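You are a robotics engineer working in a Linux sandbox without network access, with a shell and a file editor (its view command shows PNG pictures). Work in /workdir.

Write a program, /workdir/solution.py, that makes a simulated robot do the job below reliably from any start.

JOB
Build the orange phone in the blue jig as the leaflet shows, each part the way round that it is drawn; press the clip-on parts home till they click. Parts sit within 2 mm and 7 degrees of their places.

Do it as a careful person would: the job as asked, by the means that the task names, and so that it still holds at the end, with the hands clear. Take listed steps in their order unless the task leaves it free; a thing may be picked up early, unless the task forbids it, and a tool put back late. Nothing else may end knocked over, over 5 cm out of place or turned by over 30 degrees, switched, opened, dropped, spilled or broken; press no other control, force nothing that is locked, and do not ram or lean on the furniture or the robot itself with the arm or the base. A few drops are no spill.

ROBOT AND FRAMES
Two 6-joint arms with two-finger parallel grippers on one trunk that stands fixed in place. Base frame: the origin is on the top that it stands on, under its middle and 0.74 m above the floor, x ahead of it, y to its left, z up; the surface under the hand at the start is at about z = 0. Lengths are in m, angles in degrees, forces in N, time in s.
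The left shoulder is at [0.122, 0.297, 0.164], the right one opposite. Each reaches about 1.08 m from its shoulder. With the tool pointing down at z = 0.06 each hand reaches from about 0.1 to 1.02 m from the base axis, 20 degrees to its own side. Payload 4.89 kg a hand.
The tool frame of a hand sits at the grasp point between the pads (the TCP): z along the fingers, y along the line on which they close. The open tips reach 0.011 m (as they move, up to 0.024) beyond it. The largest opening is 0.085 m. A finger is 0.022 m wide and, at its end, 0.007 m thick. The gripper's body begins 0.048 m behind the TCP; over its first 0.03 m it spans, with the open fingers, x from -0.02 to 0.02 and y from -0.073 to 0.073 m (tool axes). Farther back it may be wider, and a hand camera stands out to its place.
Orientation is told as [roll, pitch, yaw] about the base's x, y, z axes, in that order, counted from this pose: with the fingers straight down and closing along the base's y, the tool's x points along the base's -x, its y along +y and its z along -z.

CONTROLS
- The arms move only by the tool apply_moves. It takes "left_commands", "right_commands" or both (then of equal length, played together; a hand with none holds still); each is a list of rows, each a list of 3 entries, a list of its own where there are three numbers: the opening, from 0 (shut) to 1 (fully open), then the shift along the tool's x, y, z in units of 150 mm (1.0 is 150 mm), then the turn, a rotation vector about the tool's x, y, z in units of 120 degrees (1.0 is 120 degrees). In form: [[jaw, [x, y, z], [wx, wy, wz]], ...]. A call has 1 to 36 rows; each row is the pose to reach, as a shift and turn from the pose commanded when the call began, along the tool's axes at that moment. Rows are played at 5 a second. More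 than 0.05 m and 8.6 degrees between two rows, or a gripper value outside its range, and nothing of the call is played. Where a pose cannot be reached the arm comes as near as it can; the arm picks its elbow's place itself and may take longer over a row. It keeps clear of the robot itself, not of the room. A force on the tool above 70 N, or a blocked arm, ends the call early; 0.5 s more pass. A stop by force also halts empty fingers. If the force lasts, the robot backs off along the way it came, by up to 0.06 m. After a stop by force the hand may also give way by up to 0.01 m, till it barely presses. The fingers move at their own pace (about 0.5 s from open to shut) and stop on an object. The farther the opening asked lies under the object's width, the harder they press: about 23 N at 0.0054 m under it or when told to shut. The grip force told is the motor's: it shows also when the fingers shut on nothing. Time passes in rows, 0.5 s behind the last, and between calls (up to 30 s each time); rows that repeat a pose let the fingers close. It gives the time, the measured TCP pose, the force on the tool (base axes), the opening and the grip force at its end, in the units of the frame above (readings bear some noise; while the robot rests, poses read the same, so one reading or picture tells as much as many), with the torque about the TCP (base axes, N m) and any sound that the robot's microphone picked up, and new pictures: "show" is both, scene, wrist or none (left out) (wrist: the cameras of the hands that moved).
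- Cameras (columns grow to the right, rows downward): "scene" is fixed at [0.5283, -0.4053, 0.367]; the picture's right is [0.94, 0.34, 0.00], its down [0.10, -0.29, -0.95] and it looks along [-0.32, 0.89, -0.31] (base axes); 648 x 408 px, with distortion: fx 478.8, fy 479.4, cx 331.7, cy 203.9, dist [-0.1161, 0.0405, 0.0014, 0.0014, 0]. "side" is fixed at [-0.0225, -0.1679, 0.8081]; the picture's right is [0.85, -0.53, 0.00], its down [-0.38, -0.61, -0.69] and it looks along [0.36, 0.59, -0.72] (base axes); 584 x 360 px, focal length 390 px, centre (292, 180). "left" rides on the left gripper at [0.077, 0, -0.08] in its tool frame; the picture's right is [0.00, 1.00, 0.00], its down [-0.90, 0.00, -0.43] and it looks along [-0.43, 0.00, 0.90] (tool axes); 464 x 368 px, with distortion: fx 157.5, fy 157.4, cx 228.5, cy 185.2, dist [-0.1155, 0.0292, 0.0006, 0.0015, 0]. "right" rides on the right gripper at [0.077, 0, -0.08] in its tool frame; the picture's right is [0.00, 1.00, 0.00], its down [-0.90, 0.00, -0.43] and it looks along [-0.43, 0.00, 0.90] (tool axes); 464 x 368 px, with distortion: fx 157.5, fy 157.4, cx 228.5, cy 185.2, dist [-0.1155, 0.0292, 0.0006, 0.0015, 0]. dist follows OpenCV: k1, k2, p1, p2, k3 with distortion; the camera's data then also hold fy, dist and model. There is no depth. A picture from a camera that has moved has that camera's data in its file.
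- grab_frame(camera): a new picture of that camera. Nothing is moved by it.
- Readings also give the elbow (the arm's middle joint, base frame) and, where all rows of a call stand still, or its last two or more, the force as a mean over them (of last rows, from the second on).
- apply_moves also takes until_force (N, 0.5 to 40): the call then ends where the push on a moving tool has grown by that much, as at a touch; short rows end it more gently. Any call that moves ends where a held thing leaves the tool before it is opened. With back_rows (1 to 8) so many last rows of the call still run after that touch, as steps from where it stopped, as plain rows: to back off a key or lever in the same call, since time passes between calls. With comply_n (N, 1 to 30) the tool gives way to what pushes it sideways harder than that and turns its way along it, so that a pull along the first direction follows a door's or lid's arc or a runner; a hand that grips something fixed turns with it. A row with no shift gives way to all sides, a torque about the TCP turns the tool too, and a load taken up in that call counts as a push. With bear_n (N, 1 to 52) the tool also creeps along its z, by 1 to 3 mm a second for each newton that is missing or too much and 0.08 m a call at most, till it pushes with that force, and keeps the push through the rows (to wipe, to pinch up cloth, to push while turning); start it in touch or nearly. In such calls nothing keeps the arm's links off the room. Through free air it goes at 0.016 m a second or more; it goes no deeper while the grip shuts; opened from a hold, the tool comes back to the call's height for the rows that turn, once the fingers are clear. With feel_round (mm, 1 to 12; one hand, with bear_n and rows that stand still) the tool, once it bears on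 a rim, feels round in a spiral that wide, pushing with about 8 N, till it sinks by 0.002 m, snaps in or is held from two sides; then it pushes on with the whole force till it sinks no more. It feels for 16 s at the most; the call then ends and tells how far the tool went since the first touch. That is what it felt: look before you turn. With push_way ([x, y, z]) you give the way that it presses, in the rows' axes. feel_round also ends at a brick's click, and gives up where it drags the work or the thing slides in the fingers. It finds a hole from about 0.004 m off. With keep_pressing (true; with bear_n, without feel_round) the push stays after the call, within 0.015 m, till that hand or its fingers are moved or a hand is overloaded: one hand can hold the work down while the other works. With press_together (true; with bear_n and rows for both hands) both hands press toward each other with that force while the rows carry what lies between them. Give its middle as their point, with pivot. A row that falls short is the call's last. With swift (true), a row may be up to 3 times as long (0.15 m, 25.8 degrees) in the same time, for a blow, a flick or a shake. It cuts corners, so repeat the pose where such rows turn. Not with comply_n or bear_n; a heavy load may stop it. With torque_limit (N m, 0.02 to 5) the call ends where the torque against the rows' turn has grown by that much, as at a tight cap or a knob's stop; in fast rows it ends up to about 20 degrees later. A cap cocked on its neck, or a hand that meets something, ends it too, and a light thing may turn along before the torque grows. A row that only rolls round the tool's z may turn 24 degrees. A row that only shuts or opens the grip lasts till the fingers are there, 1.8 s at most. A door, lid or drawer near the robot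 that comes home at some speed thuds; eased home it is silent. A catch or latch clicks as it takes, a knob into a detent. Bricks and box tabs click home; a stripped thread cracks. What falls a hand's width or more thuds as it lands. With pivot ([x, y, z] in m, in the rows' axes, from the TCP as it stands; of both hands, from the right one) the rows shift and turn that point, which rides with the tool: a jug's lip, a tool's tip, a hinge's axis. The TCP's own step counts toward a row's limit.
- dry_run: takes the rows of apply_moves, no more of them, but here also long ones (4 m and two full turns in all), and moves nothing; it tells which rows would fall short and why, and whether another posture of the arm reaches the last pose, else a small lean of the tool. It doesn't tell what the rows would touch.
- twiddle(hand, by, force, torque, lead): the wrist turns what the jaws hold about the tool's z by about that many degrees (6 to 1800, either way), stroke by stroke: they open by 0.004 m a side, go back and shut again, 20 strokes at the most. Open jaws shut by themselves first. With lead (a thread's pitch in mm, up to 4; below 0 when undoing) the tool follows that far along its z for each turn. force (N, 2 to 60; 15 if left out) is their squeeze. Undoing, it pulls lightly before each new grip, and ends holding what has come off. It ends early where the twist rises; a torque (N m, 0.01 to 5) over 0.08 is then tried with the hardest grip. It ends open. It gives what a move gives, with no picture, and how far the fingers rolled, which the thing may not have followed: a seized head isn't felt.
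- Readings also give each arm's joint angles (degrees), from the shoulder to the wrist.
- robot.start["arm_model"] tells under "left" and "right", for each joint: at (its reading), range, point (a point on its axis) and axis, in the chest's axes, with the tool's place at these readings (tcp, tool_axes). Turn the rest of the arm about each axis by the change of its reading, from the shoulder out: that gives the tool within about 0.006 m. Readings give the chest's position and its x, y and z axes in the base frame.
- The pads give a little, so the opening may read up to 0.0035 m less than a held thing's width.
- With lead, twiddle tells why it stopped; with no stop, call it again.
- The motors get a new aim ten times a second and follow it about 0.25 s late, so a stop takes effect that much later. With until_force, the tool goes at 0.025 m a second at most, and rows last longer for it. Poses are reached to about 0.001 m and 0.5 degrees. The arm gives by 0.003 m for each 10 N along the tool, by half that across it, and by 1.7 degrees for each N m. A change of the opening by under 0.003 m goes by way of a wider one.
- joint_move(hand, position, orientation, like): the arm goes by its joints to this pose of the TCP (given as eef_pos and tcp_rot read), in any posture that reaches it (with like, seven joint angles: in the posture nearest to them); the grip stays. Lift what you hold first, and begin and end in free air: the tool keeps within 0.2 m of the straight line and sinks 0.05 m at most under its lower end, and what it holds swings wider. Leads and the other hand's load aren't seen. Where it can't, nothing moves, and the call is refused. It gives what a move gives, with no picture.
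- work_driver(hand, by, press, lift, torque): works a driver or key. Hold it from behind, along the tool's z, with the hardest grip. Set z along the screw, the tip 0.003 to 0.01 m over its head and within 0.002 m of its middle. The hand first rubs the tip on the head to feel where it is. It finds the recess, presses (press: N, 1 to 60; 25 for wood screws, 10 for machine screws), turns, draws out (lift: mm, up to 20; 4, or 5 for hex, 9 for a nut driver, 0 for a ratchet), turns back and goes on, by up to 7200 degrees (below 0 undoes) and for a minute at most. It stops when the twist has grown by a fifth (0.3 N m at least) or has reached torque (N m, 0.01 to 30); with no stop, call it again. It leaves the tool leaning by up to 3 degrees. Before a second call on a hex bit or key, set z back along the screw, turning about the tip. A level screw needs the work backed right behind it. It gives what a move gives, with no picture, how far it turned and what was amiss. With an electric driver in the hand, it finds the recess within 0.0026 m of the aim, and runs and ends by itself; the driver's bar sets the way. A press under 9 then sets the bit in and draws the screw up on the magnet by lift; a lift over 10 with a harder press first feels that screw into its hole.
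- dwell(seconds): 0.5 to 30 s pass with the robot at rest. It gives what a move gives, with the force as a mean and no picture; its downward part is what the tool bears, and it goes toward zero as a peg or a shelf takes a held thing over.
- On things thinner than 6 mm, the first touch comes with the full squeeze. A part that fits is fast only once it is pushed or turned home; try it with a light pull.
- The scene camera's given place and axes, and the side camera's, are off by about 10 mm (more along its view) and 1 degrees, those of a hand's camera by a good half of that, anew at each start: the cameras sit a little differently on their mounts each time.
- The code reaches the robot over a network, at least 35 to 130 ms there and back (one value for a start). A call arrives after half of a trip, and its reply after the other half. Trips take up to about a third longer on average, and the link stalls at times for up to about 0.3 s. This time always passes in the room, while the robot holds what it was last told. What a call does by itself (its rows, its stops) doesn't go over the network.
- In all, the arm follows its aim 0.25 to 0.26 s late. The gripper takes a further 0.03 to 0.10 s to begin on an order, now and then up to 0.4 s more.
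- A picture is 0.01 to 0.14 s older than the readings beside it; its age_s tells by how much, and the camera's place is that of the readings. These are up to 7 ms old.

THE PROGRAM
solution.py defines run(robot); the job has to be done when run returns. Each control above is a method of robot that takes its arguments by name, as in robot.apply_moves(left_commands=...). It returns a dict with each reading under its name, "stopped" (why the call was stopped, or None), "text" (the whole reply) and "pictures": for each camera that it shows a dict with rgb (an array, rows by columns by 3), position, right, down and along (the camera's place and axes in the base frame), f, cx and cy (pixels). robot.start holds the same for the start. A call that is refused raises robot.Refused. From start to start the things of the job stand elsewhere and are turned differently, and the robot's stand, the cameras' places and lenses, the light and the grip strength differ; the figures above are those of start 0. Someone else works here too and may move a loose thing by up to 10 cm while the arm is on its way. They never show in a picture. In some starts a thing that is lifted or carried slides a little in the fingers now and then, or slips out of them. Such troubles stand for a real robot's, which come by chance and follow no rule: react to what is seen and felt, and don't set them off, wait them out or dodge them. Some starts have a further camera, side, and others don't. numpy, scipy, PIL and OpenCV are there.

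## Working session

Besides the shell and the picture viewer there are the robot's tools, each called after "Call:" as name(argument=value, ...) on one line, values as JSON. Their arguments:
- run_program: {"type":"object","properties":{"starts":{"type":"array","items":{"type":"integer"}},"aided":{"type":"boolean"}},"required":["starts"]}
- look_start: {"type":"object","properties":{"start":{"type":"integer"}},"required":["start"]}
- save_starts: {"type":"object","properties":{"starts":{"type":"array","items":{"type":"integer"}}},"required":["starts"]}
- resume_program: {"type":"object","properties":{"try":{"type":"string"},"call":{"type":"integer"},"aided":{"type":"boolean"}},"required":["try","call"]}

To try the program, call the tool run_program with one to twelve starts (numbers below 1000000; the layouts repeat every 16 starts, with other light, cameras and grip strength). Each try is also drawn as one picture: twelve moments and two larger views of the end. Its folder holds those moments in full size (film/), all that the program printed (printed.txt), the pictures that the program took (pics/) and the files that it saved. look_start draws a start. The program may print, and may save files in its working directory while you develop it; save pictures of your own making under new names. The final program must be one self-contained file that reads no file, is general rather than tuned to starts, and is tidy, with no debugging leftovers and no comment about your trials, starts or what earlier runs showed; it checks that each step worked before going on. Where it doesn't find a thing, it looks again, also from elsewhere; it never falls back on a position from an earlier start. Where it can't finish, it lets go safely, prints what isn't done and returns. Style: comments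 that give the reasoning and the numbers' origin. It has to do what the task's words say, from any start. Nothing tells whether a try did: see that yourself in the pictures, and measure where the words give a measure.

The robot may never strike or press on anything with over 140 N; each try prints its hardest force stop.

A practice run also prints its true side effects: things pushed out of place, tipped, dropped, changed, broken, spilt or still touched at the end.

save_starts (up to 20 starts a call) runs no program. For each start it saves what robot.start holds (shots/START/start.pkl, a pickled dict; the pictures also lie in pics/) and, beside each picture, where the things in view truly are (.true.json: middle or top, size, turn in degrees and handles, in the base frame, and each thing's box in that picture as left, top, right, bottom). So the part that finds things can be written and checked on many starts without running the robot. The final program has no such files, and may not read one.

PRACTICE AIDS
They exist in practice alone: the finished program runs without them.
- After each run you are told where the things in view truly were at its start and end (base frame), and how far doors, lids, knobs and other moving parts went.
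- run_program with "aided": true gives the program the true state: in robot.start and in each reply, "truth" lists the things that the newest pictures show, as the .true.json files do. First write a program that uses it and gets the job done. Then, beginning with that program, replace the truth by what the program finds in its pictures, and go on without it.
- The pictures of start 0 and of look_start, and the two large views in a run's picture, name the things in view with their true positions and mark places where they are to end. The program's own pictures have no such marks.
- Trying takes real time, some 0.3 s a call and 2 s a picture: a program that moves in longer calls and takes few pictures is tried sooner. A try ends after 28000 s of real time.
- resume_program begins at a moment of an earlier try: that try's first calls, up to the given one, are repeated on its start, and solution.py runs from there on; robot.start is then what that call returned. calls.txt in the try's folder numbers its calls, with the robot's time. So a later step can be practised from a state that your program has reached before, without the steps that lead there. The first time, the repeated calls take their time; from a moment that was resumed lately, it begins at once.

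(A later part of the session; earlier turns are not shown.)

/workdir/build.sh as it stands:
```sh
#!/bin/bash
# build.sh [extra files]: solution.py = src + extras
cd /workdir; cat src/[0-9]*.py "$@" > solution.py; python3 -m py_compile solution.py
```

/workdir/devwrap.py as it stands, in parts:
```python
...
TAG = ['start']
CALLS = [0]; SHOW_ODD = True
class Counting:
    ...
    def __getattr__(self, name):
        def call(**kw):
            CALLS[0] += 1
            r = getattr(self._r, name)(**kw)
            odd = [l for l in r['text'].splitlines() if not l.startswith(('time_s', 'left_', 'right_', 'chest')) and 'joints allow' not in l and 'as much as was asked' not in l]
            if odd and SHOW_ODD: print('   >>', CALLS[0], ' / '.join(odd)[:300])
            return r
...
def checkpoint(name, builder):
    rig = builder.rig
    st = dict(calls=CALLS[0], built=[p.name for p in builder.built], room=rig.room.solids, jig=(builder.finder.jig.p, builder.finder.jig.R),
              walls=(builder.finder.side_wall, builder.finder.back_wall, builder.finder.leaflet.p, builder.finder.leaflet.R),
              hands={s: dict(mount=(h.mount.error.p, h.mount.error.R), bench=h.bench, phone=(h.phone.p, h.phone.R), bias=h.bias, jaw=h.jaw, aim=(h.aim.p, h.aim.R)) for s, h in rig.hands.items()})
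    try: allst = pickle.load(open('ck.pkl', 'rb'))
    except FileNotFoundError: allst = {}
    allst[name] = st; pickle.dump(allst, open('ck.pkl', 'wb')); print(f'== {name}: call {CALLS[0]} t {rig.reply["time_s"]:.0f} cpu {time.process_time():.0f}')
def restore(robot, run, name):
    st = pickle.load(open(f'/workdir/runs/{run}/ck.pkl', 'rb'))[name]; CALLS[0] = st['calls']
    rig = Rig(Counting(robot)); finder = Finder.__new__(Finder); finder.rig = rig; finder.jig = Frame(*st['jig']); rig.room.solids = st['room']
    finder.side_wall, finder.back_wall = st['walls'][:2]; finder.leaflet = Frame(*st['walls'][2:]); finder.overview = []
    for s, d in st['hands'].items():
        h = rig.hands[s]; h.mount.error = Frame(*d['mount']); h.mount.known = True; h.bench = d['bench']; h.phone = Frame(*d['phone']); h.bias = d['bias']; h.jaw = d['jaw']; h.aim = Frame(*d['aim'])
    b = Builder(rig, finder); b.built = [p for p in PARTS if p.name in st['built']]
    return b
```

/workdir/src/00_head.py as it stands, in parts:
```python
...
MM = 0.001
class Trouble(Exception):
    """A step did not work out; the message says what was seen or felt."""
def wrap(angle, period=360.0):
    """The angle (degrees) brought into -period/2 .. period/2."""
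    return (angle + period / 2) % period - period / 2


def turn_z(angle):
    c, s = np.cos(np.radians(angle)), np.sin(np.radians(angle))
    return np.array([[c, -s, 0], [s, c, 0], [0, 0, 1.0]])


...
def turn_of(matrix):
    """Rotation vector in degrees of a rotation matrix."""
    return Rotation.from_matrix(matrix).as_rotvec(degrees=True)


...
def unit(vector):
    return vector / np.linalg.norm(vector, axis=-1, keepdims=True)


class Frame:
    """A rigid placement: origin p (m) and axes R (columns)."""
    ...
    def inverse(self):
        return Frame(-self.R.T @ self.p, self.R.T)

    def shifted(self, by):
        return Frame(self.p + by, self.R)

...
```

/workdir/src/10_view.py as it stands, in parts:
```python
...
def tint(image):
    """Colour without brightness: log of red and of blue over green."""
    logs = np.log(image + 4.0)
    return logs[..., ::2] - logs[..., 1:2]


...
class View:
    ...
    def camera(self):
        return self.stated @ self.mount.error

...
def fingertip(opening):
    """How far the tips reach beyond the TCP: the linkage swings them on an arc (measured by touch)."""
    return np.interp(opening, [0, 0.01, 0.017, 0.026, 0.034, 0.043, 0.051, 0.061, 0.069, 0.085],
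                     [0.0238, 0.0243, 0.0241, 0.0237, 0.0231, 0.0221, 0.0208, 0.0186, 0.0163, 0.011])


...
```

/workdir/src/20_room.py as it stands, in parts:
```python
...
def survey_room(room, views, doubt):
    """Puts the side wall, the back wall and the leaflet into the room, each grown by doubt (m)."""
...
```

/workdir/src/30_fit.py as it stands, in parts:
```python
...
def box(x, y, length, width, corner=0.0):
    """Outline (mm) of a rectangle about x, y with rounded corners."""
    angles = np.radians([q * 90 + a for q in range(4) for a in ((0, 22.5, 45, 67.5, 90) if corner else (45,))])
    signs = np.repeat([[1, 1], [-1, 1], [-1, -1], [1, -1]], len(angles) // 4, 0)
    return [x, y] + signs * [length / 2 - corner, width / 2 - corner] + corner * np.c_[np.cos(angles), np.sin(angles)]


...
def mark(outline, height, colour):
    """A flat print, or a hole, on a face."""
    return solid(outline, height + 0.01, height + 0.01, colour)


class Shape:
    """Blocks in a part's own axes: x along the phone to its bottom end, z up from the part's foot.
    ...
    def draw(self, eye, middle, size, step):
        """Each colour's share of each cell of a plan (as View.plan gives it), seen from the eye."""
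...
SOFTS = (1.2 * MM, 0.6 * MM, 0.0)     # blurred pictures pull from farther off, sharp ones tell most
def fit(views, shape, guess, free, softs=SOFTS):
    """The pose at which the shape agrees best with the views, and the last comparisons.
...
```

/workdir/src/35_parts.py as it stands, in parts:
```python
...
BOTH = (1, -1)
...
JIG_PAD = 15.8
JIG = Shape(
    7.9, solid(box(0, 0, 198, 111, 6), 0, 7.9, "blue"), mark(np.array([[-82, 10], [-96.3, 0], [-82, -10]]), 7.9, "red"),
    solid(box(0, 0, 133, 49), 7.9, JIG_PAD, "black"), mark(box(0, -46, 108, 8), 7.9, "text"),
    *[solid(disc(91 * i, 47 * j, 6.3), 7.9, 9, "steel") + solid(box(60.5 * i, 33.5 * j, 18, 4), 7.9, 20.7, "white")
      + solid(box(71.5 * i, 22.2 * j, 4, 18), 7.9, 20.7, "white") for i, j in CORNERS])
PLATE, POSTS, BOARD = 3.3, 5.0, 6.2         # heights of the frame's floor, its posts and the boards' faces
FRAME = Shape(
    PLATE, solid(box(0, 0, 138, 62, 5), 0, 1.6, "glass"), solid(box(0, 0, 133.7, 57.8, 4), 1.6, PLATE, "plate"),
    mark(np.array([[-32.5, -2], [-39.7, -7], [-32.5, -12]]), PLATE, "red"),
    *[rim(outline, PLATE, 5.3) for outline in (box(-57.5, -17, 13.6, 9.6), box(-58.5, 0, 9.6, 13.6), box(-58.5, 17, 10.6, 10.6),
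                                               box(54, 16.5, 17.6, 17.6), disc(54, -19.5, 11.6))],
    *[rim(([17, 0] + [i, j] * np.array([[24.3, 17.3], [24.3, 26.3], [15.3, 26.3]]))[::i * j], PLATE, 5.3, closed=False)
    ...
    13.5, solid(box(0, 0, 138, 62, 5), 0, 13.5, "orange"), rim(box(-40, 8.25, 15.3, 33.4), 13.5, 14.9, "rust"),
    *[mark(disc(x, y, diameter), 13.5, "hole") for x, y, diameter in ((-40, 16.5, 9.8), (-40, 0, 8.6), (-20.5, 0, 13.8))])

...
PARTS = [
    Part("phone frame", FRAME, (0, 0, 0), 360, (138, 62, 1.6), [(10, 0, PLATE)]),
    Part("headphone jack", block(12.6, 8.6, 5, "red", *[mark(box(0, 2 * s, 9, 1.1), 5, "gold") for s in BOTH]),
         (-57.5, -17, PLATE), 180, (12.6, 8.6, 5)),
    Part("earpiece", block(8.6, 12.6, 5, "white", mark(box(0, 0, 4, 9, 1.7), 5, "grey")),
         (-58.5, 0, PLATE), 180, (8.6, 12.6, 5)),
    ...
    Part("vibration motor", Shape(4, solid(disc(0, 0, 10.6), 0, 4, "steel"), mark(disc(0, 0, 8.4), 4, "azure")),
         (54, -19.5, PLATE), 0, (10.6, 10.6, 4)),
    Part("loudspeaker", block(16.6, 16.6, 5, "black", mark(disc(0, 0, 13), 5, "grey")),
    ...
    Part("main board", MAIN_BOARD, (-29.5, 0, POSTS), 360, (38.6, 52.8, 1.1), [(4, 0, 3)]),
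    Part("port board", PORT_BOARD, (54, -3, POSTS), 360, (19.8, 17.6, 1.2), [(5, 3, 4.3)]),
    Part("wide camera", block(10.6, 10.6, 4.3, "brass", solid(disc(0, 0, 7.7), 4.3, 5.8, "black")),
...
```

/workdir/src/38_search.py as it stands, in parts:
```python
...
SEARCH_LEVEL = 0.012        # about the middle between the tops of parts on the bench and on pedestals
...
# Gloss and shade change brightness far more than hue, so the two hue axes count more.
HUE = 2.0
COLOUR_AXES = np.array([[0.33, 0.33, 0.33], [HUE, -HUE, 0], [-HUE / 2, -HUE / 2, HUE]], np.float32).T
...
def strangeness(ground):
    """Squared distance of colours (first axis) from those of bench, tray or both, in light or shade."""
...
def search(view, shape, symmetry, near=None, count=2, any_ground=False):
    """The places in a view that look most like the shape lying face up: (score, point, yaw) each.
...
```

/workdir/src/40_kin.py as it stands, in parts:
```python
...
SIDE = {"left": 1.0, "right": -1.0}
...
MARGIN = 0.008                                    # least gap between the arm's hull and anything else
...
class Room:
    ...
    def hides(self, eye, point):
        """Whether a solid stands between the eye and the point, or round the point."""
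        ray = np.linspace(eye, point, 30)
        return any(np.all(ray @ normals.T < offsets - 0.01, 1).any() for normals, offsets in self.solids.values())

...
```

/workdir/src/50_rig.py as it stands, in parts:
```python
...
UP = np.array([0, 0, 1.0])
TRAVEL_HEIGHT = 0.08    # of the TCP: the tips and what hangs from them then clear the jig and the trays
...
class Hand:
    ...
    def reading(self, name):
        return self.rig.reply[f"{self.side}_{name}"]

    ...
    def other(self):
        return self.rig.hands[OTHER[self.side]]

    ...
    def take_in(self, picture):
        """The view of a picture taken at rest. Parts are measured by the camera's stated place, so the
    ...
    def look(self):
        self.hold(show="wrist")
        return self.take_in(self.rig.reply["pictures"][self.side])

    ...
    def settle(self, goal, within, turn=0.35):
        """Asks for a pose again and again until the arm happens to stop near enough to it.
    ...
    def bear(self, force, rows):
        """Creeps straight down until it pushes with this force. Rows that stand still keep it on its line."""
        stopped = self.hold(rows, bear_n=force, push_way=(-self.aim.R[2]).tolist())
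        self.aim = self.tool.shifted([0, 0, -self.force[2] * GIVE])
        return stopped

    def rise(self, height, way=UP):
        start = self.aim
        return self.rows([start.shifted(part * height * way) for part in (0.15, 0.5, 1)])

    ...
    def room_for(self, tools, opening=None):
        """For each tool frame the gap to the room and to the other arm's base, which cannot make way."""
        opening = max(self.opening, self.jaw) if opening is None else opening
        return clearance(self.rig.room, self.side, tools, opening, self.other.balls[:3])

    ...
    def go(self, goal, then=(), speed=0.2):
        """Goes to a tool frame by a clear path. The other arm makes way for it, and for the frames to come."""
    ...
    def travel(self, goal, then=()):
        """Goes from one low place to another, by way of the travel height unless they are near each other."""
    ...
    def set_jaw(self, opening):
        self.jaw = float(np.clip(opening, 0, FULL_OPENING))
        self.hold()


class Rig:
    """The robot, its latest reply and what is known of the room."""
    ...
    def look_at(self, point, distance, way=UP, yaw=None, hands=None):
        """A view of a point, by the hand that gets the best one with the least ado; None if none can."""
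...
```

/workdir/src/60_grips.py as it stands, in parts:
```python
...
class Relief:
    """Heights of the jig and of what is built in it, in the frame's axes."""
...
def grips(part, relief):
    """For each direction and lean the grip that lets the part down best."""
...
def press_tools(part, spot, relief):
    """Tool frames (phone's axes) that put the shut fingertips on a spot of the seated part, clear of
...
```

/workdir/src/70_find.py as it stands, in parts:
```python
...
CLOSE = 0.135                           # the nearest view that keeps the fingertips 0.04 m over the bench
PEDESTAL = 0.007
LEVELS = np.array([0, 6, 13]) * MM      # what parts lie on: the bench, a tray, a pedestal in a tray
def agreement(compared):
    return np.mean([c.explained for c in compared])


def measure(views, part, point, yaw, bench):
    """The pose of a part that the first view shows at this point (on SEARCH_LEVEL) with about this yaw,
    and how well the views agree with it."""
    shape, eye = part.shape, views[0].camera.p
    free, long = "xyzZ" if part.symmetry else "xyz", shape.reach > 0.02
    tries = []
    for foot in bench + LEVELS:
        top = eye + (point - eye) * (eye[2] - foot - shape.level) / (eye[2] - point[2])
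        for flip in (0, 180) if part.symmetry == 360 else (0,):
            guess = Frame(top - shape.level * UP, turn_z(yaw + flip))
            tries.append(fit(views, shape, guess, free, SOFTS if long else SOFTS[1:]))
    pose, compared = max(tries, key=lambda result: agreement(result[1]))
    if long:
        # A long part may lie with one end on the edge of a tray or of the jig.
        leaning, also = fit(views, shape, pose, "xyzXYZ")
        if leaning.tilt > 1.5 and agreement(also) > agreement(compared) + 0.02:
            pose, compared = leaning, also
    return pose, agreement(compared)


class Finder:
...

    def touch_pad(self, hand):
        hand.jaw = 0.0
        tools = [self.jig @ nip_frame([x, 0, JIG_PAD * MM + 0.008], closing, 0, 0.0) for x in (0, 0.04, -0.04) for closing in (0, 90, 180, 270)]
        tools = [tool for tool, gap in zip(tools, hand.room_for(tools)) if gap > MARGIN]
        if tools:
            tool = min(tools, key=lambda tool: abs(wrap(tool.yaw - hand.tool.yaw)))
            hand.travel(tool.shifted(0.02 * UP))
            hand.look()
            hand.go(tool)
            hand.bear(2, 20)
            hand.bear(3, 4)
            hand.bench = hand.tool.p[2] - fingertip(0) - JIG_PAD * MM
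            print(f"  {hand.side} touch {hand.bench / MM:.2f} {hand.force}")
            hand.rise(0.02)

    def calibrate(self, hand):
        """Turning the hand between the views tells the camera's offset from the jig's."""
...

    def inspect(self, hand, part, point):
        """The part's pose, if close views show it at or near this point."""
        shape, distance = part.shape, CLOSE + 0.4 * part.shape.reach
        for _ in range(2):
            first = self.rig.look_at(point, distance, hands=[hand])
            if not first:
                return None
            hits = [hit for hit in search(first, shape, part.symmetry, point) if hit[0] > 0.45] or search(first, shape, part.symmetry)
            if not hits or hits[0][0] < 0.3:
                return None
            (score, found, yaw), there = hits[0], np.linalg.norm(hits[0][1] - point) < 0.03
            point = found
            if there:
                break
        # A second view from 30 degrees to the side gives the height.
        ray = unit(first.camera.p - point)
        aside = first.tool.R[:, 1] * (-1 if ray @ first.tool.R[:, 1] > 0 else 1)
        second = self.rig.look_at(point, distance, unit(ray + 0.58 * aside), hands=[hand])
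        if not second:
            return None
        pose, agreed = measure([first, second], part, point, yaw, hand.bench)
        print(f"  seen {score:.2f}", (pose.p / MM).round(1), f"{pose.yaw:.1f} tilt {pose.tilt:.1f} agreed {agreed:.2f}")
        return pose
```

View /workdir/v/a.png

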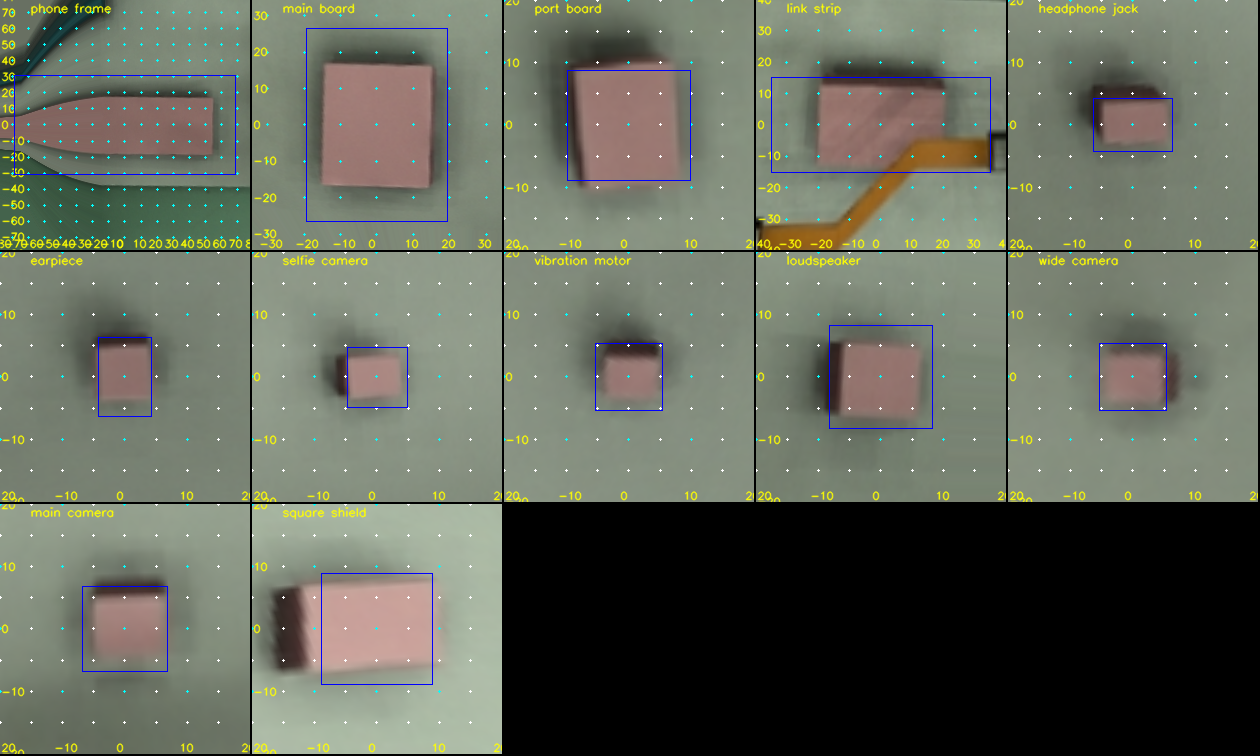

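```bash
cd /workdir
python3 - <<'E'
p='src/38_search.py'; s=open(p).read()
s=s.replace("HUE = 2.0","HUE = 2.5").replace("10, 1.2\n","10, 0.7\n")
open(p,'w').write(s)
p='src/35_parts.py'; s=open(p).read()
s=s.replace("(19.8, 17.6, 1.2), [(5, 3, 4.3)]","(19.8, 99, 1.2), [(5, 3, 4.3)]")
s=s.replace("(54, -19.5, PLATE), 0,","(54, -19.5, PLATE + 0.5), 0,")
s=s.replace("""(-40, 16.5, 9.8), (-40, 0, 8.6), (-20.5, 0, 13.8))])""","""(-40, 16.5, 9.8), (-40, 0, 8.6), (-20.5, 0, 13.8))],
    mark(box(24, 0, 44, 12), 13.5, "text"))""")
s+='''def assembly(parts):
    """The shape of these parts in their places."""
    solids = [(part.place(top), part.place(foot), colour) for part in parts for top, foot, colour in part.shape.solids]
    return Shape(POSTS, solids)


'''
open(p,'w').write(s)

p='src/70_find.py'; s=open(p).read()
s=s[:s.index("def measure(")]+'''def measure(views, part, point, yaw, levels):
    """The pose of a part that the first view shows at this point (on SEARCH_LEVEL) with about this yaw,
    and how well the views agree with it. It lies near one of these levels."""
    shape, eye = part.shape, views[0].camera.p
    free, long = "xyzZ" if part.symmetry else "xyz", shape.reach > 0.02
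    tries = []
    for foot in levels:
        top = eye + (point - eye) * (eye[2] - foot - shape.level) / (eye[2] - point[2])
        for flip in (0, 180) if part.symmetry == 360 else (0,):
            guess = Frame(top - shape.level * UP, turn_z(yaw + flip))
            tries.append(fit(views, shape, guess, free, SOFTS if long else SOFTS[1:]))
    pose, compared = max(tries, key=lambda result: agreement(result[1]))
    if long:
        # A long part may lie with one end on the edge of a tray or of the jig.
        leaning, also = fit(views, shape, pose, "xyzXYZ")
        if leaning.tilt > 1.5 and agreement(also) > agreement(compared) + 0.02:
            pose, compared = leaning, also
    return pose, agreement(compared)


def covers(shape, centre, yaw, point):
    """Whether the point lies on a shape with this centre and yaw, or within 3 mm of it."""
    return np.all(np.abs((point - centre) @ turn_z(yaw))[:2] < np.abs(shape.points[:, :2]).max(0) + 3 * MM)


class Finder:
    """Knows the bench from the hand cameras' pictures."""

    def __init__(self, rig):
        self.rig = rig
        self.overview = [hand.take_in(rig.reply["pictures"][side]) for side, hand in rig.hands.items()]
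        self.side_wall, self.back_wall, self.leaflet = survey_room(rig.room, self.overview, 0.015)
        self.jig, self.leads, self.wanted = None, {}, list(PARTS)

    def survey(self, spacing=0.19, shift=0.0):
        """Views of the whole bench, from the side wall to 1.1 m from it; beyond that lies another job."""
        columns = self.side_wall - np.arange(0.13 + shift, 1.1, spacing)
        rows = np.arange(0.15 + shift / 2, self.back_wall - 0.05, spacing)
        views = []
        for point in [np.array([x, y, 0]) for i, y in enumerate(columns) for x in rows[::(-1) ** i]]:
            x, y, _ = self.leaflet.inverse()(point)
            if x < 0 or abs(y) > 0.21:
                views.append(self.rig.look_at(point, 1.25 * spacing))
        return [view for view in views if view]

    def hits(self, views, shape, symmetry):
        """Where the views show something like the shape, the likeliest first: (score, point, yaw)."""
        found = []
        for view in views:
            for score, point, yaw in search(view, shape, symmetry, count=4):
                # Slanted views show the sides too, which the search does not draw.
                score -= 0.15 * (np.linalg.norm((point - view.camera.p)[:2]) / view.camera.p[2]) ** 2
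                if score > 0.1 and self.side_wall - point[1] < 1.15 and not self.rig.room.hides(view.camera.p, point):
                    found.append((score, point, yaw))
        found.sort(key=lambda hit: -hit[0])
        return [hit for i, hit in enumerate(found) if all(np.linalg.norm(hit[1] - other[1]) > 0.02 for other in found[:i])]

    def sort_out(self, views):
        """For each part still wanted, the places to look for it. A place goes first to the part most like it."""
        hits = [(hit, part) for part in self.wanted for hit in self.hits(views, part.shape, part.symmetry)
                if not covers(FRAME, self.jig.p, self.jig.yaw, hit[1])]
        taken, leads = {}, {part: [] for part in self.wanted}
        for (score, point, yaw), part in sorted(hits, key=lambda entry: -entry[0][0]):
            if part not in taken and not any(covers(other.shape, *place, point) for other, place in taken.items()):
                taken[part] = (point, yaw)
                leads[part].insert(0, (point, yaw))
            elif score > 0.25:
                leads[part].append((point, yaw))
        return leads

    def start(self):
        """Finds the jig and measures the bench's height by a touch on its pad, then both cameras' mounts."""
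        for shift in (0.0, 0.09):
            self.overview += self.survey(shift=shift)
            for _, point, _ in self.hits(self.overview, JIG, 360)[:2]:
                view = self.rig.look_at(point, 0.2)
                found = self.hits([view], JIG, 360) if view else []
                if found and self.take_jig(view, *found[0][1:]):
                    self.side_wall, self.back_wall, self.leaflet = survey_room(self.rig.room, self.overview, 0.006)
                    self.leads = self.sort_out(self.overview[2:])
                    return
        raise Trouble("the jig is not to be seen")

    def take_jig(self, view, point, yaw):
        """Whether the jig is here. Its red arrow tells the camera end; the mount may still be 0.01 m off."""
        ends = [Frame([*point[:2], 0.008], turn_z(yaw + turn)) for turn in (0, 180)]
        redness = [np.percentile(tint(view.plan(end @ Frame([-0.088, 0, 0]), (24, 24), MM)[0])[..., 0], 95) for end in ends]
        print("  jig ends", np.round(redness, 2))
        if max(redness) < 0.2:
            return False
        self.jig = Frame([*point[:2], 0], ends[int(np.argmax(redness))].R)
        for hand in self.rig.hands.values():
            self.touch_pad(hand)
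            self.jig = self.calibrate(hand)
            hand.phone = self.jig.shifted(JIG_PAD * MM * UP)
        return True

'''+s[s.index("    def touch_pad("):s.index("    def inspect(")]+'''    def whereabouts(self, part, last_seen):
        """Places to look for a part, ever more widely: (point, yaw)."""
        leads = ([last_seen] if last_seen else []) + self.leads[part][:3]
        yield from leads[:1]
        if leads:
            # It may have been moved by 0.1 m. The fingers hide one side, so the hand looks twice.
            first = self.rig.look_at(leads[0][0], 0.21)
            second = first and self.rig.look_at(leads[0][0], 0.21, yaw=first.tool.yaw, hands=[self.rig.hands[first.side]])
            yield from self.sort_out([view for view in (first, second) if view])[part][:2]
        yield from leads[1:]
        for spacing, shift in ((0.19, 0.09), (0.14, 0.0)):
            self.leads = self.sort_out(self.survey(spacing, shift))
            yield from self.leads[part][:4]

    def recognise(self, view, part, point):
        """The best hit for the part in a close view, at the point or elsewhere, that no other part fits better."""
        on_jig = covers(JIG, self.jig.p, self.jig.yaw, point)
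        for near in (point, None):
            for score, found, yaw in search(view, part.shape, part.symmetry, near, any_ground=on_jig and near is not None):
                if score < 0.25 or self.rig.room.hides(view.camera.p, found):
                    continue
                rivals = [(other.name, round(float(hit[0]), 2)) for other in self.wanted if other is not part
                          for hit in search(view, other.shape, other.symmetry, found, 1)
                          if hit[0] > 0.3 and covers(other.shape, *hit[1:], found)]
                print(f"  hit {score:.2f} at {found[:2].round(3)} near {near is not None} rivals {rivals}")
                if all(rival < score for _, rival in rivals):
                    return found, yaw
        return None

    def inspect(self, hand, part, point):
        """The part's pose and the view of it from above, if close views show it at or near this point."""
        distance = CLOSE + 0.4 * part.shape.reach
        for _ in range(2):
            first = self.rig.look_at(point, distance, hands=[hand])
            hit = first and self.recognise(first, part, point)
            if not hit:
                return None
            point, there = hit[0], np.linalg.norm(hit[0] - point) < 0.03
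            if there:
                break
        # A second view from 30 degrees to the side gives the height.
        ray = unit(first.camera.p - point)
        aside = first.tool.R[:, 1] * (-1 if ray @ first.tool.R[:, 1] > 0 else 1)
        second = self.rig.look_at(point, distance, unit(ray + 0.58 * aside), hands=[hand])
        if not second:
            return None
        on_phone = covers(FRAME, self.jig.p, self.jig.yaw, point)
        levels = hand.phone.p[2] + part.place.p[2] + np.array([0, 3, 7]) * MM if on_phone else hand.bench + LEVELS
        pose, agreed = measure([first, second], part, *hit, levels)
        print(f"  seen", (pose.p / MM).round(1), f"{pose.yaw:.1f} tilt {pose.tilt:.1f} agreed {agreed:.2f}")
        return (pose, first) if agreed > 0.2 else None
'''
open(p,'w').write(s)
E
cat > src/80_work.py <<'E'


# ----------------------------------------------------------------------------------------------
# Building the phone
# ----------------------------------------------------------------------------------------------
PLAY = 0.003            # between each open pad and the part
SQUEEZE = 0.003         # the opening asked for lies this far under the part's width: about 10 N


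def turned(pose, part):
    """The poses that look the same as this one, each with the cost of preferring it."""
    return [(pose @ Frame(R=turn_z(turn)), 0.5 * bool(turn)) for turn in range(0, 360, part.symmetry or 30)]


def cluttered(view, tool, width, on_bench):
    """The share of the ground under the open fingers that bears something, or is a tray's raised edge."""
    share = 0.0
    for side in BOTH:
        under = tool([0, side * (width / 2 + PLAY + 0.004), fingertip(width)])
        image, valid = view.plan(Frame(under, turn_z(tool.yaw)), (13, 5), 2 * MM)
        strange = strangeness((image @ COLOUR_AXES).transpose(2, 0, 1)) > 35 ** 2
        share += np.mean(valid & (strange | on_bench & (tint(image)[..., 0] > -0.17))) / 2
    return share


class Builder:
    def __init__(self, rig, finder):
        self.rig, self.finder, self.built = rig, finder, []
        self.last_seen, self.failed = None, []

    def plans(self, part, pose, options, hands, view=None):
        """Ways to bring the part from this pose to its place, best first: (cost, hand, pose, grip)."""
        found = []
        for hand in hands:
            seat, above = hand.phone @ part.place, pose.p[2] - hand.bench
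            # Of the turns that look alike, the one nearest to the seat's keeps the part as it was laid out.
            start = min((alike for alike, _ in turned(pose, part)), key=lambda alike: abs(wrap(alike.yaw - seat.yaw)))
            alikes = turned(start, part)
            for grip in options:
                opening = grip.width + 2 * PLAY
                tools = [alike @ grip.tool for alike, _ in alikes] + [seat @ grip.tool]
                gaps = np.minimum(hand.room_for(tools, opening), hand.room_for([t.shifted(0.04 * UP) for t in tools], opening))
                for (alike, cost), tool, gap in zip(alikes, tools, np.minimum(gaps, gaps[-1])):
                    if gap > MARGIN / 2 and tool.tilt < 36 and grip.under < above - 0.6 * MM:
                        cost += grip.cost + 40 * max(0, 0.02 - gap) + 0.3 * np.linalg.norm(tool.p - hand.tool.p)
                        cost += 8 * cluttered(view, tool, grip.width, above < 3 * MM) if view else 0
                        cost += sum(3 * abs(tool.R[:, 1] @ bad.R[:, 1]) ** 4 + 2 * (tool.R[:, 0] @ bad.R[:, 0] > 0.98)
                                    for bad in self.failed if np.linalg.norm(bad.p - tool.p) < 0.03)
                        found.append((cost + abs(wrap(tool.yaw - hand.tool.yaw)) / 900, hand, alike, grip))
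        return sorted(found, key=lambda plan: plan[0])

    def choose(self, part, options):
        """Finds the part and the best way to take it. The hand that takes it has to measure it itself."""
        for point, yaw in self.finder.whereabouts(part, self.last_seen):
            rough = Frame([*point[:2], LEVELS[-1]], turn_z(yaw))
            hands = [hand for _, hand, _, _ in self.plans(part, rough, options, self.rig.hands.values())]
            hands += sorted(self.rig.hands.values(), key=lambda hand: -SIDE[hand.side] * point[1])
            for hand in dict.fromkeys(hands):
                seen = self.finder.inspect(hand, part, point)
                if not seen:
                    break
                pose, view = seen
                point = np.array([*pose.p[:2], SEARCH_LEVEL])
                self.last_seen = (point, pose.yaw)
                plans = self.plans(part, pose, options, [hand], view)
                if plans:
                    return plans[0][1:]
            else:
                raise Trouble("no hand can take it from there to its place")
        return None

    def pick(self, hand, part, pose, grip):
        """Takes the part and lifts it; returns its pose in the tool's axes."""
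        tool, out = pose @ grip.tool, pose.R[:, 2]
        self.failed.append(tool)
        hand.jaw = grip.width + 2 * PLAY
        hand.travel(tool.shifted(0.018 * out), [tool])
        now, compared = fit([hand.look()], part.shape, pose, "xy", SOFTS[1:])
        print(f"  hover {(pose.inverse() @ now).p / MM} expl {agreement(compared):.2f}")
        if agreement(compared) < 0.1 or np.linalg.norm(now.p - pose.p) > 0.003:
            self.failed.pop()
            raise Trouble("it is no longer where it was seen")
        # An arm's height reading may be 1.5 mm off in places, which is more than a grip can spare. So the
        # open fingers, whose tips stand a little higher, first feel for the floor beside a level part.
        foot = fingertip(grip.width) - fingertip(hand.opening) - grip.under
        above = pose.p[2] - hand.bench
        floors = [foot, foot + PEDESTAL - part.shape.sag] if 0.01 < above < 0.016 else [foot]
        feel = pose.tilt < 0.1 and above < 0.016
        heights = (0.010, 0.003, -floors[-1], -floors[-1] - 0.0025) if feel else (0.010, 0.003, 0, 0)
        hand.rows([tool.shifted(height * out) for height in heights], until_force=8)
        reached = (hand.tool.p - tool.p) @ out
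        miss = min((reached + floor for floor in floors), key=abs)
        print(f"  floor {miss / MM:.2f} reached {reached / MM:.1f} {hand.force}")
        if feel and abs(miss) < 0.002 and (hand.force[2] > 1.5 or miss < 0):
            pose, tool = pose.shifted(miss * UP), tool.shifted(miss * UP)
        elif reached > 0.001:
            raise Trouble("the fingers met something beside it")
        hand.rows([tool])
        hand.settle(tool, (0.8, 0.6, 0.25))
        # Closing centres the part between the pads and turns it square to them.
        held, wanted = hand.tool.inverse() @ pose, grip.tool.inverse()
        held = Frame([held.p[0], wanted.p[1], held.p[2]], wanted.R)
        hand.set_jaw(max(grip.width - SQUEEZE, 0.0062))
        print(f"  grip c{grip.closing} l{grip.lean} short {grip.short / MM:.1f} {hand.side}: w {(hand.opening - grip.width) / MM:.1f} f {hand.reading('gripper_force')} {hand.force}")
        self.confirm(hand, grip)
        stopped = hand.rise(0.025, out)
        if stopped:
            raise Trouble(f"it did not come up: {stopped}")
        self.confirm(hand, grip)
        self.failed.pop()
        return held

    def confirm(self, hand, grip):
        """A held part keeps the pads within about 1 mm of its width."""
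        if not -1.2 * MM < hand.opening - grip.width < 1.8 * MM:
            raise Trouble(f"the fingers stand {hand.opening / MM:.1f} mm apart instead of {grip.width / MM:.1f}")

    def in_hand(self, hand, part, grip, held):
        view = hand.look()
        free = "yx"[grip.closing // 90 % 2] if part.shape.reach < 0.02 else "xyzXYZ"
        pose, (compared,) = fit([view], part.shape, view.tool @ held, free, (0.6 * MM, 0.0))
        change = (view.tool @ held).inverse() @ pose
        print(f"  in hand {change.p / MM} {turn_of(change.R).round(1)} expl {compared.explained:.2f} w {(hand.opening - grip.width) / MM:.1f} f {hand.reading('gripper_force')}")
        return view.tool.inverse() @ pose

    def place(self, hand, part, grip, held):
        seat = hand.phone @ part.place
        tool, hover = seat @ held.inverse(), part.shape.height + MM
        hand.travel(tool.shifted((hover + 0.012) * UP), [tool])
        self.confirm(hand, grip)
        self.in_hand(hand, part, grip, held)
        hand.go(tool.shifted((hover + MM) * UP))
        hand.settle(tool.shifted(hover * UP), (0.3, 0.3, 0.8))
        self.confirm(hand, grip)
        self.last_seen = (np.array([*seat.p[:2], SEARCH_LEVEL]), seat.yaw)
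        hand.bear(2, int(1500 * hover) + 5)
        if hand.force[2] < 0.8:
            hand.bear(2, 5)
        print(f"  down {(seat.inverse() @ hand.tool @ held).p / MM} {hand.force} {hand.sounds}")
        hand.set_jaw(grip.width + 0.003)
        hand.rise(hover + 0.012)

    def check(self, hand, part):
        seat = hand.phone @ part.place
        view = self.rig.look_at(seat([0, 0, part.shape.level]), CLOSE + 0.3 * part.shape.reach, hands=[hand])
        phone, whole = fit([view], assembly(self.built + [part]), hand.phone, "xyZ", SOFTS[1:])
        moved = hand.phone.inverse() @ phone
        seat = phone @ part.place
        pose, (compared,) = fit([view], part.shape, seat, "xyZ" if part.symmetry else "xy", SOFTS[1:])
        change = seat.inverse() @ pose
        print(f"  placed {change.p[:2] / MM} {change.yaw:.1f} expl {compared.explained:.2f}; phone {moved.p[:2] / MM} {moved.yaw:.2f} expl {agreement(whole):.2f} {hand.sounds}")
        return phone

    def press(self, hand, part, relief):
        for spot in part.presses:
            options = [(cost, hand.phone @ tool) for cost, tool in press_tools(part, spot, relief)]
            gaps = hand.room_for([tool for _, tool in options], 0.0)
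            _, tool = min(((cost + abs(wrap(tool.yaw - hand.tool.yaw)) / 300, tool) for (cost, tool), gap in zip(options, gaps) if gap > MARGIN), key=lambda option: option[0])
            hand.jaw = 0.0
            hand.travel(tool.shifted(0.018 * UP), [tool])
            hand.go(tool.shifted(0.006 * UP))
            hand.settle(tool.shifted(0.005 * UP), (0.7, 0.7, 1))
            line = ""
            for force in (2, 6, 12, 20, 30, 45):
                hand.bear(force, 13 if force == 2 else 4)
                line += f" {hand.force[2]:.0f}N:{(hand.tool.p - tool.p)[2] / MM:.2f}{hand.sounds or ''}"
                if hand.sounds[-1:] == ["snap"] or force >= 30 and part.name not in ("back cover", "camera cover"):
                    break
            print("  press" + line)
            hand.rise(0.02)

    def back_off(self):
        """After a trouble: what is still held is let down where it is, and the hands come up."""
        for hand in self.rig.hands.values():
            if hand.tool.p[2] < TRAVEL_HEIGHT - 0.01:
                if hand.jaw < hand.opening - MM and hand.opening > 0.005:
                    hand.set_jaw(hand.opening + 0.004)
                hand.rise(0.03)

    def build(self, part):
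        """Brings one part home, trying again from wherever it then is. Returns whether it worked."""
        relief = Relief(self.built)
        options = grips(part, relief)
        self.last_seen, self.failed = None, []
        for _ in range(4):
            try:
                plan = self.choose(part, options)
                if not plan:
                    print(f"  the {part.name} is not to be found")
                    return False
                hand, pose, grip = plan
                hand.sounds = []
                held = self.pick(hand, part, pose, grip)
                try:
                    self.in_hand(hand, part, grip, held)
                    self.place(hand, part, grip, held)
                except Trouble:
                    self.last_seen = (np.array([*hand.tool.p[:2], SEARCH_LEVEL]), 0.0)
                    raise
                phone = self.check(hand, part)
                if part is PARTS[0]:
                    hand.phone, hand.other.phone = phone, self.check(hand.other, part)
                self.press(hand, part, relief)
                self.built.append(part)
                self.finder.wanted.remove(part)
                return True
            except Trouble as trouble:
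                print(f"  {part.name}: {trouble}")
                self.back_off()
        return False
E
cat > e_main.py <<'E'

RESUME = None
def run(robot):
    if RESUME: b = restore(robot, *RESUME)
    else:
        rig = Rig(Counting(robot)); finder = Finder(rig); TAG[0] = 'survey'; finder.start(); b = Builder(rig, finder); checkpoint('jig', b)
    bad = []
    for part in [p for p in PARTS if p not in b.built]:
        TAG[0] = part.name
        if not b.build(part): bad.append(part.name)
        checkpoint(part.name, b)
        if len(bad) > 1 or PARTS[0] not in b.built: break
    print('\n' * 3000 + 'NOT DONE', bad)
E
python3 - <<'E'
p='/workdir/devwrap.py'; s=open(p).read()
s=s.replace("walls=(builder","leads={p.name: l for p, l in builder.finder.leads.items()}, walls=(builder")
s=s.replace("    b = Builder(rig, finder); b.built = [p for p in PARTS if p.name in st['built']]","    b = Builder(rig, finder); b.built = [p for p in PARTS if p.name in st['built']]\n    finder.wanted = [p for p in PARTS if p not in b.built]; finder.leads = {p: st['leads'][p.name] for p in finder.wanted}")
s=s.replace("            r = getattr(self._r, name)(**kw)\n","            r = getattr(self._r, name)(**kw)\n            with open('replies.pkl', 'ab') as fh: pickle.dump((CALLS[0], TAG[0], kw, {k: v for k, v in r.items() if k not in ('pictures', 'text')}), fh)\n")
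open(p,'w').write(s)
E
./build.sh devwrap.py e_main.py
```

```text
(no output)
```

Call:
run_program(starts=[9,1], aided=true)

```text
start 9: the program ran to its end; ended at 922 s after 584 calls; force stops 0; side effects: none; picture: runs/023_start9/film.png
truly, at the start (base frame, m): phone frame middle [0.18, 0.311, 0.017], turned -87.0 degrees; earpiece middle [0.335, -0.345, 0.016], turned -91.0 degrees; selfie camera middle [0.459, -0.344, 0.016], turned -91.0 degrees; headphone jack middle [0.273, -0.345, 0.016], turned -90.0 degrees; loudspeaker middle [0.273, -0.283, 0.016], turned -86.0 degrees; vibration motor middle [0.397, -0.282, 0.015], turned -88.0 degrees; green main board middle [0.185, 0.184, 0.015], turned -86.0 degrees; blue port board middle [0.282, 0.143, 0.015], turned -92.0 degrees; teal battery middle [0.273, 0.353, 0.016], turned -84.0 degrees; fingerprint reader middle [0.397, -0.344, 0.015], turned -92.0 degrees; main camera middle [0.272, -0.221, 0.016], turned -91.0 degrees; wide camera middle [0.458, -0.22, 0.016], turned -88.0 degrees; square shield middle [0.334, -0.221, 0.015], turned -92.0 degrees; copper shield middle [0.459, -0.282, 0.015], turned -93.0 degrees; card reader middle [0.147, -0.117, 0.002], turned 81.0 degrees; orange link strip middle [0.376, 0.172, 0.013], turned -85.0 degrees
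truly, at the end (base frame, m): phone frame middle [0.33, -0.065, 0.02], turned -90.0 degrees; earpiece middle [0.33, -0.007, 0.022], turned -90.0 degrees; selfie camera middle [0.347, -0.007, 0.022], turned -180.0 degrees; headphone jack middle [0.313, -0.008, 0.022], turned -90.0 degrees; loudspeaker middle [0.347, -0.12, 0.022], turned -90.0 degrees; vibration motor middle [0.311, -0.119, 0.022], turned -89.0 degrees; green main board middle [0.221, 0.132, 0.008], turned -89.0 degrees; blue port board middle [0.357, 0.045, 0.006], turned -98.0 degrees; teal battery middle [0.273, 0.353, 0.016], turned -84.0 degrees; fingerprint reader middle [0.398, -0.344, 0.015], turned -92.0 degrees; main camera middle [0.273, -0.222, 0.016], turned -91.0 degrees; wide camera middle [0.459, -0.22, 0.016], turned -88.0 degrees; square shield middle [0.335, -0.221, 0.015], turned -92.0 degrees; copper shield middle [0.459, -0.282, 0.015], turned -93.0 degrees; card reader middle [0.147, -0.117, 0.002], turned 81.0 degrees; orange link strip middle [0.376, 0.172, 0.013], turned -85.0 degrees






















































































































































































































































































































































































































































































































































































































































































































































































































































































































































































































































































































































































































































































































































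







































































































































































































































































































































































































































































































































































































































































































































































































































































































































































































































































































































































































NOT DONE ['main board', 'port board']

start 1: the program ran to its end; ended at 1176 s after 726 calls; force stops 0; side effects: none; picture: runs/023_start1/film.png
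truly, at the start (base frame, m): phone frame middle [0.267, 0.404, 0.017], turned -88.0 degrees; earpiece middle [0.315, -0.236, 0.016], turned -73.0 degrees; selfie camera middle [0.433, -0.197, 0.016], turned -73.0 degrees; headphone jack middle [0.256, -0.255, 0.016], turned -73.0 degrees; loudspeaker middle [0.237, -0.196, 0.016], turned -68.0 degrees; vibration motor middle [0.355, -0.158, 0.015], turned -71.0 degrees; green main board middle [0.269, 0.277, 0.015], turned -87.0 degrees; blue port board middle [0.365, 0.234, 0.015], turned -93.0 degrees; teal battery middle [0.361, 0.444, 0.016], turned -85.0 degrees; fingerprint reader middle [0.374, -0.217, 0.015], turned -74.0 degrees; main camera middle [0.218, -0.138, 0.016], turned -73.0 degrees; wide camera middle [0.394, -0.079, 0.016], turned -70.0 degrees; square shield middle [0.276, -0.118, 0.015], turned -75.0 degrees; copper shield middle [0.414, -0.138, 0.015], turned -75.0 degrees; card reader middle [0.248, 0.17, 0.002], turned 82.0 degrees; orange link strip middle [0.46, 0.261, 0.013], turned -86.0 degrees
truly, at the end (base frame, m): phone frame middle [0.33, 0.085, 0.02], turned -90.0 degrees; earpiece middle [0.33, 0.143, 0.022], turned -90.0 degrees; selfie camera middle [0.347, 0.143, 0.022], turned -90.0 degrees; headphone jack middle [0.314, 0.142, 0.022], turned -90.0 degrees; loudspeaker middle [0.347, 0.031, 0.022], turned -90.0 degrees; vibration motor middle [0.311, 0.031, 0.022], turned -71.0 degrees; green main board middle [0.33, 0.114, 0.023], turned -90.0 degrees; blue port board middle [0.328, 0.03, 0.023], turned -90.0 degrees; teal battery middle [0.361, 0.444, 0.016], turned -85.0 degrees; fingerprint reader middle [0.374, -0.217, 0.015], turned -74.0 degrees; main camera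 middle [0.347, 0.124, 0.025], turned -91.0 degrees; wide camera middle [0.394, -0.079, 0.016], turned -70.0 degrees; square shield middle [0.337, 0.106, 0.024], turned -91.0 degrees; copper shield middle [0.414, -0.138, 0.015], turned -75.0 degrees; card reader middle [0.321, 0.105, 0.024], turned 90.0 degrees; orange link strip middle [0.46, 0.261, 0.013], turned -86.0 degrees


































































































































































































































































































































































































































































































































































































































































































































































































































































































































































































































































































































































































































































































































































































































































































































































































































































































































































































































































































































































































































































































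























































































































































































































































































































































































































































NOT DONE ['wide camera', 'copper shield']
```

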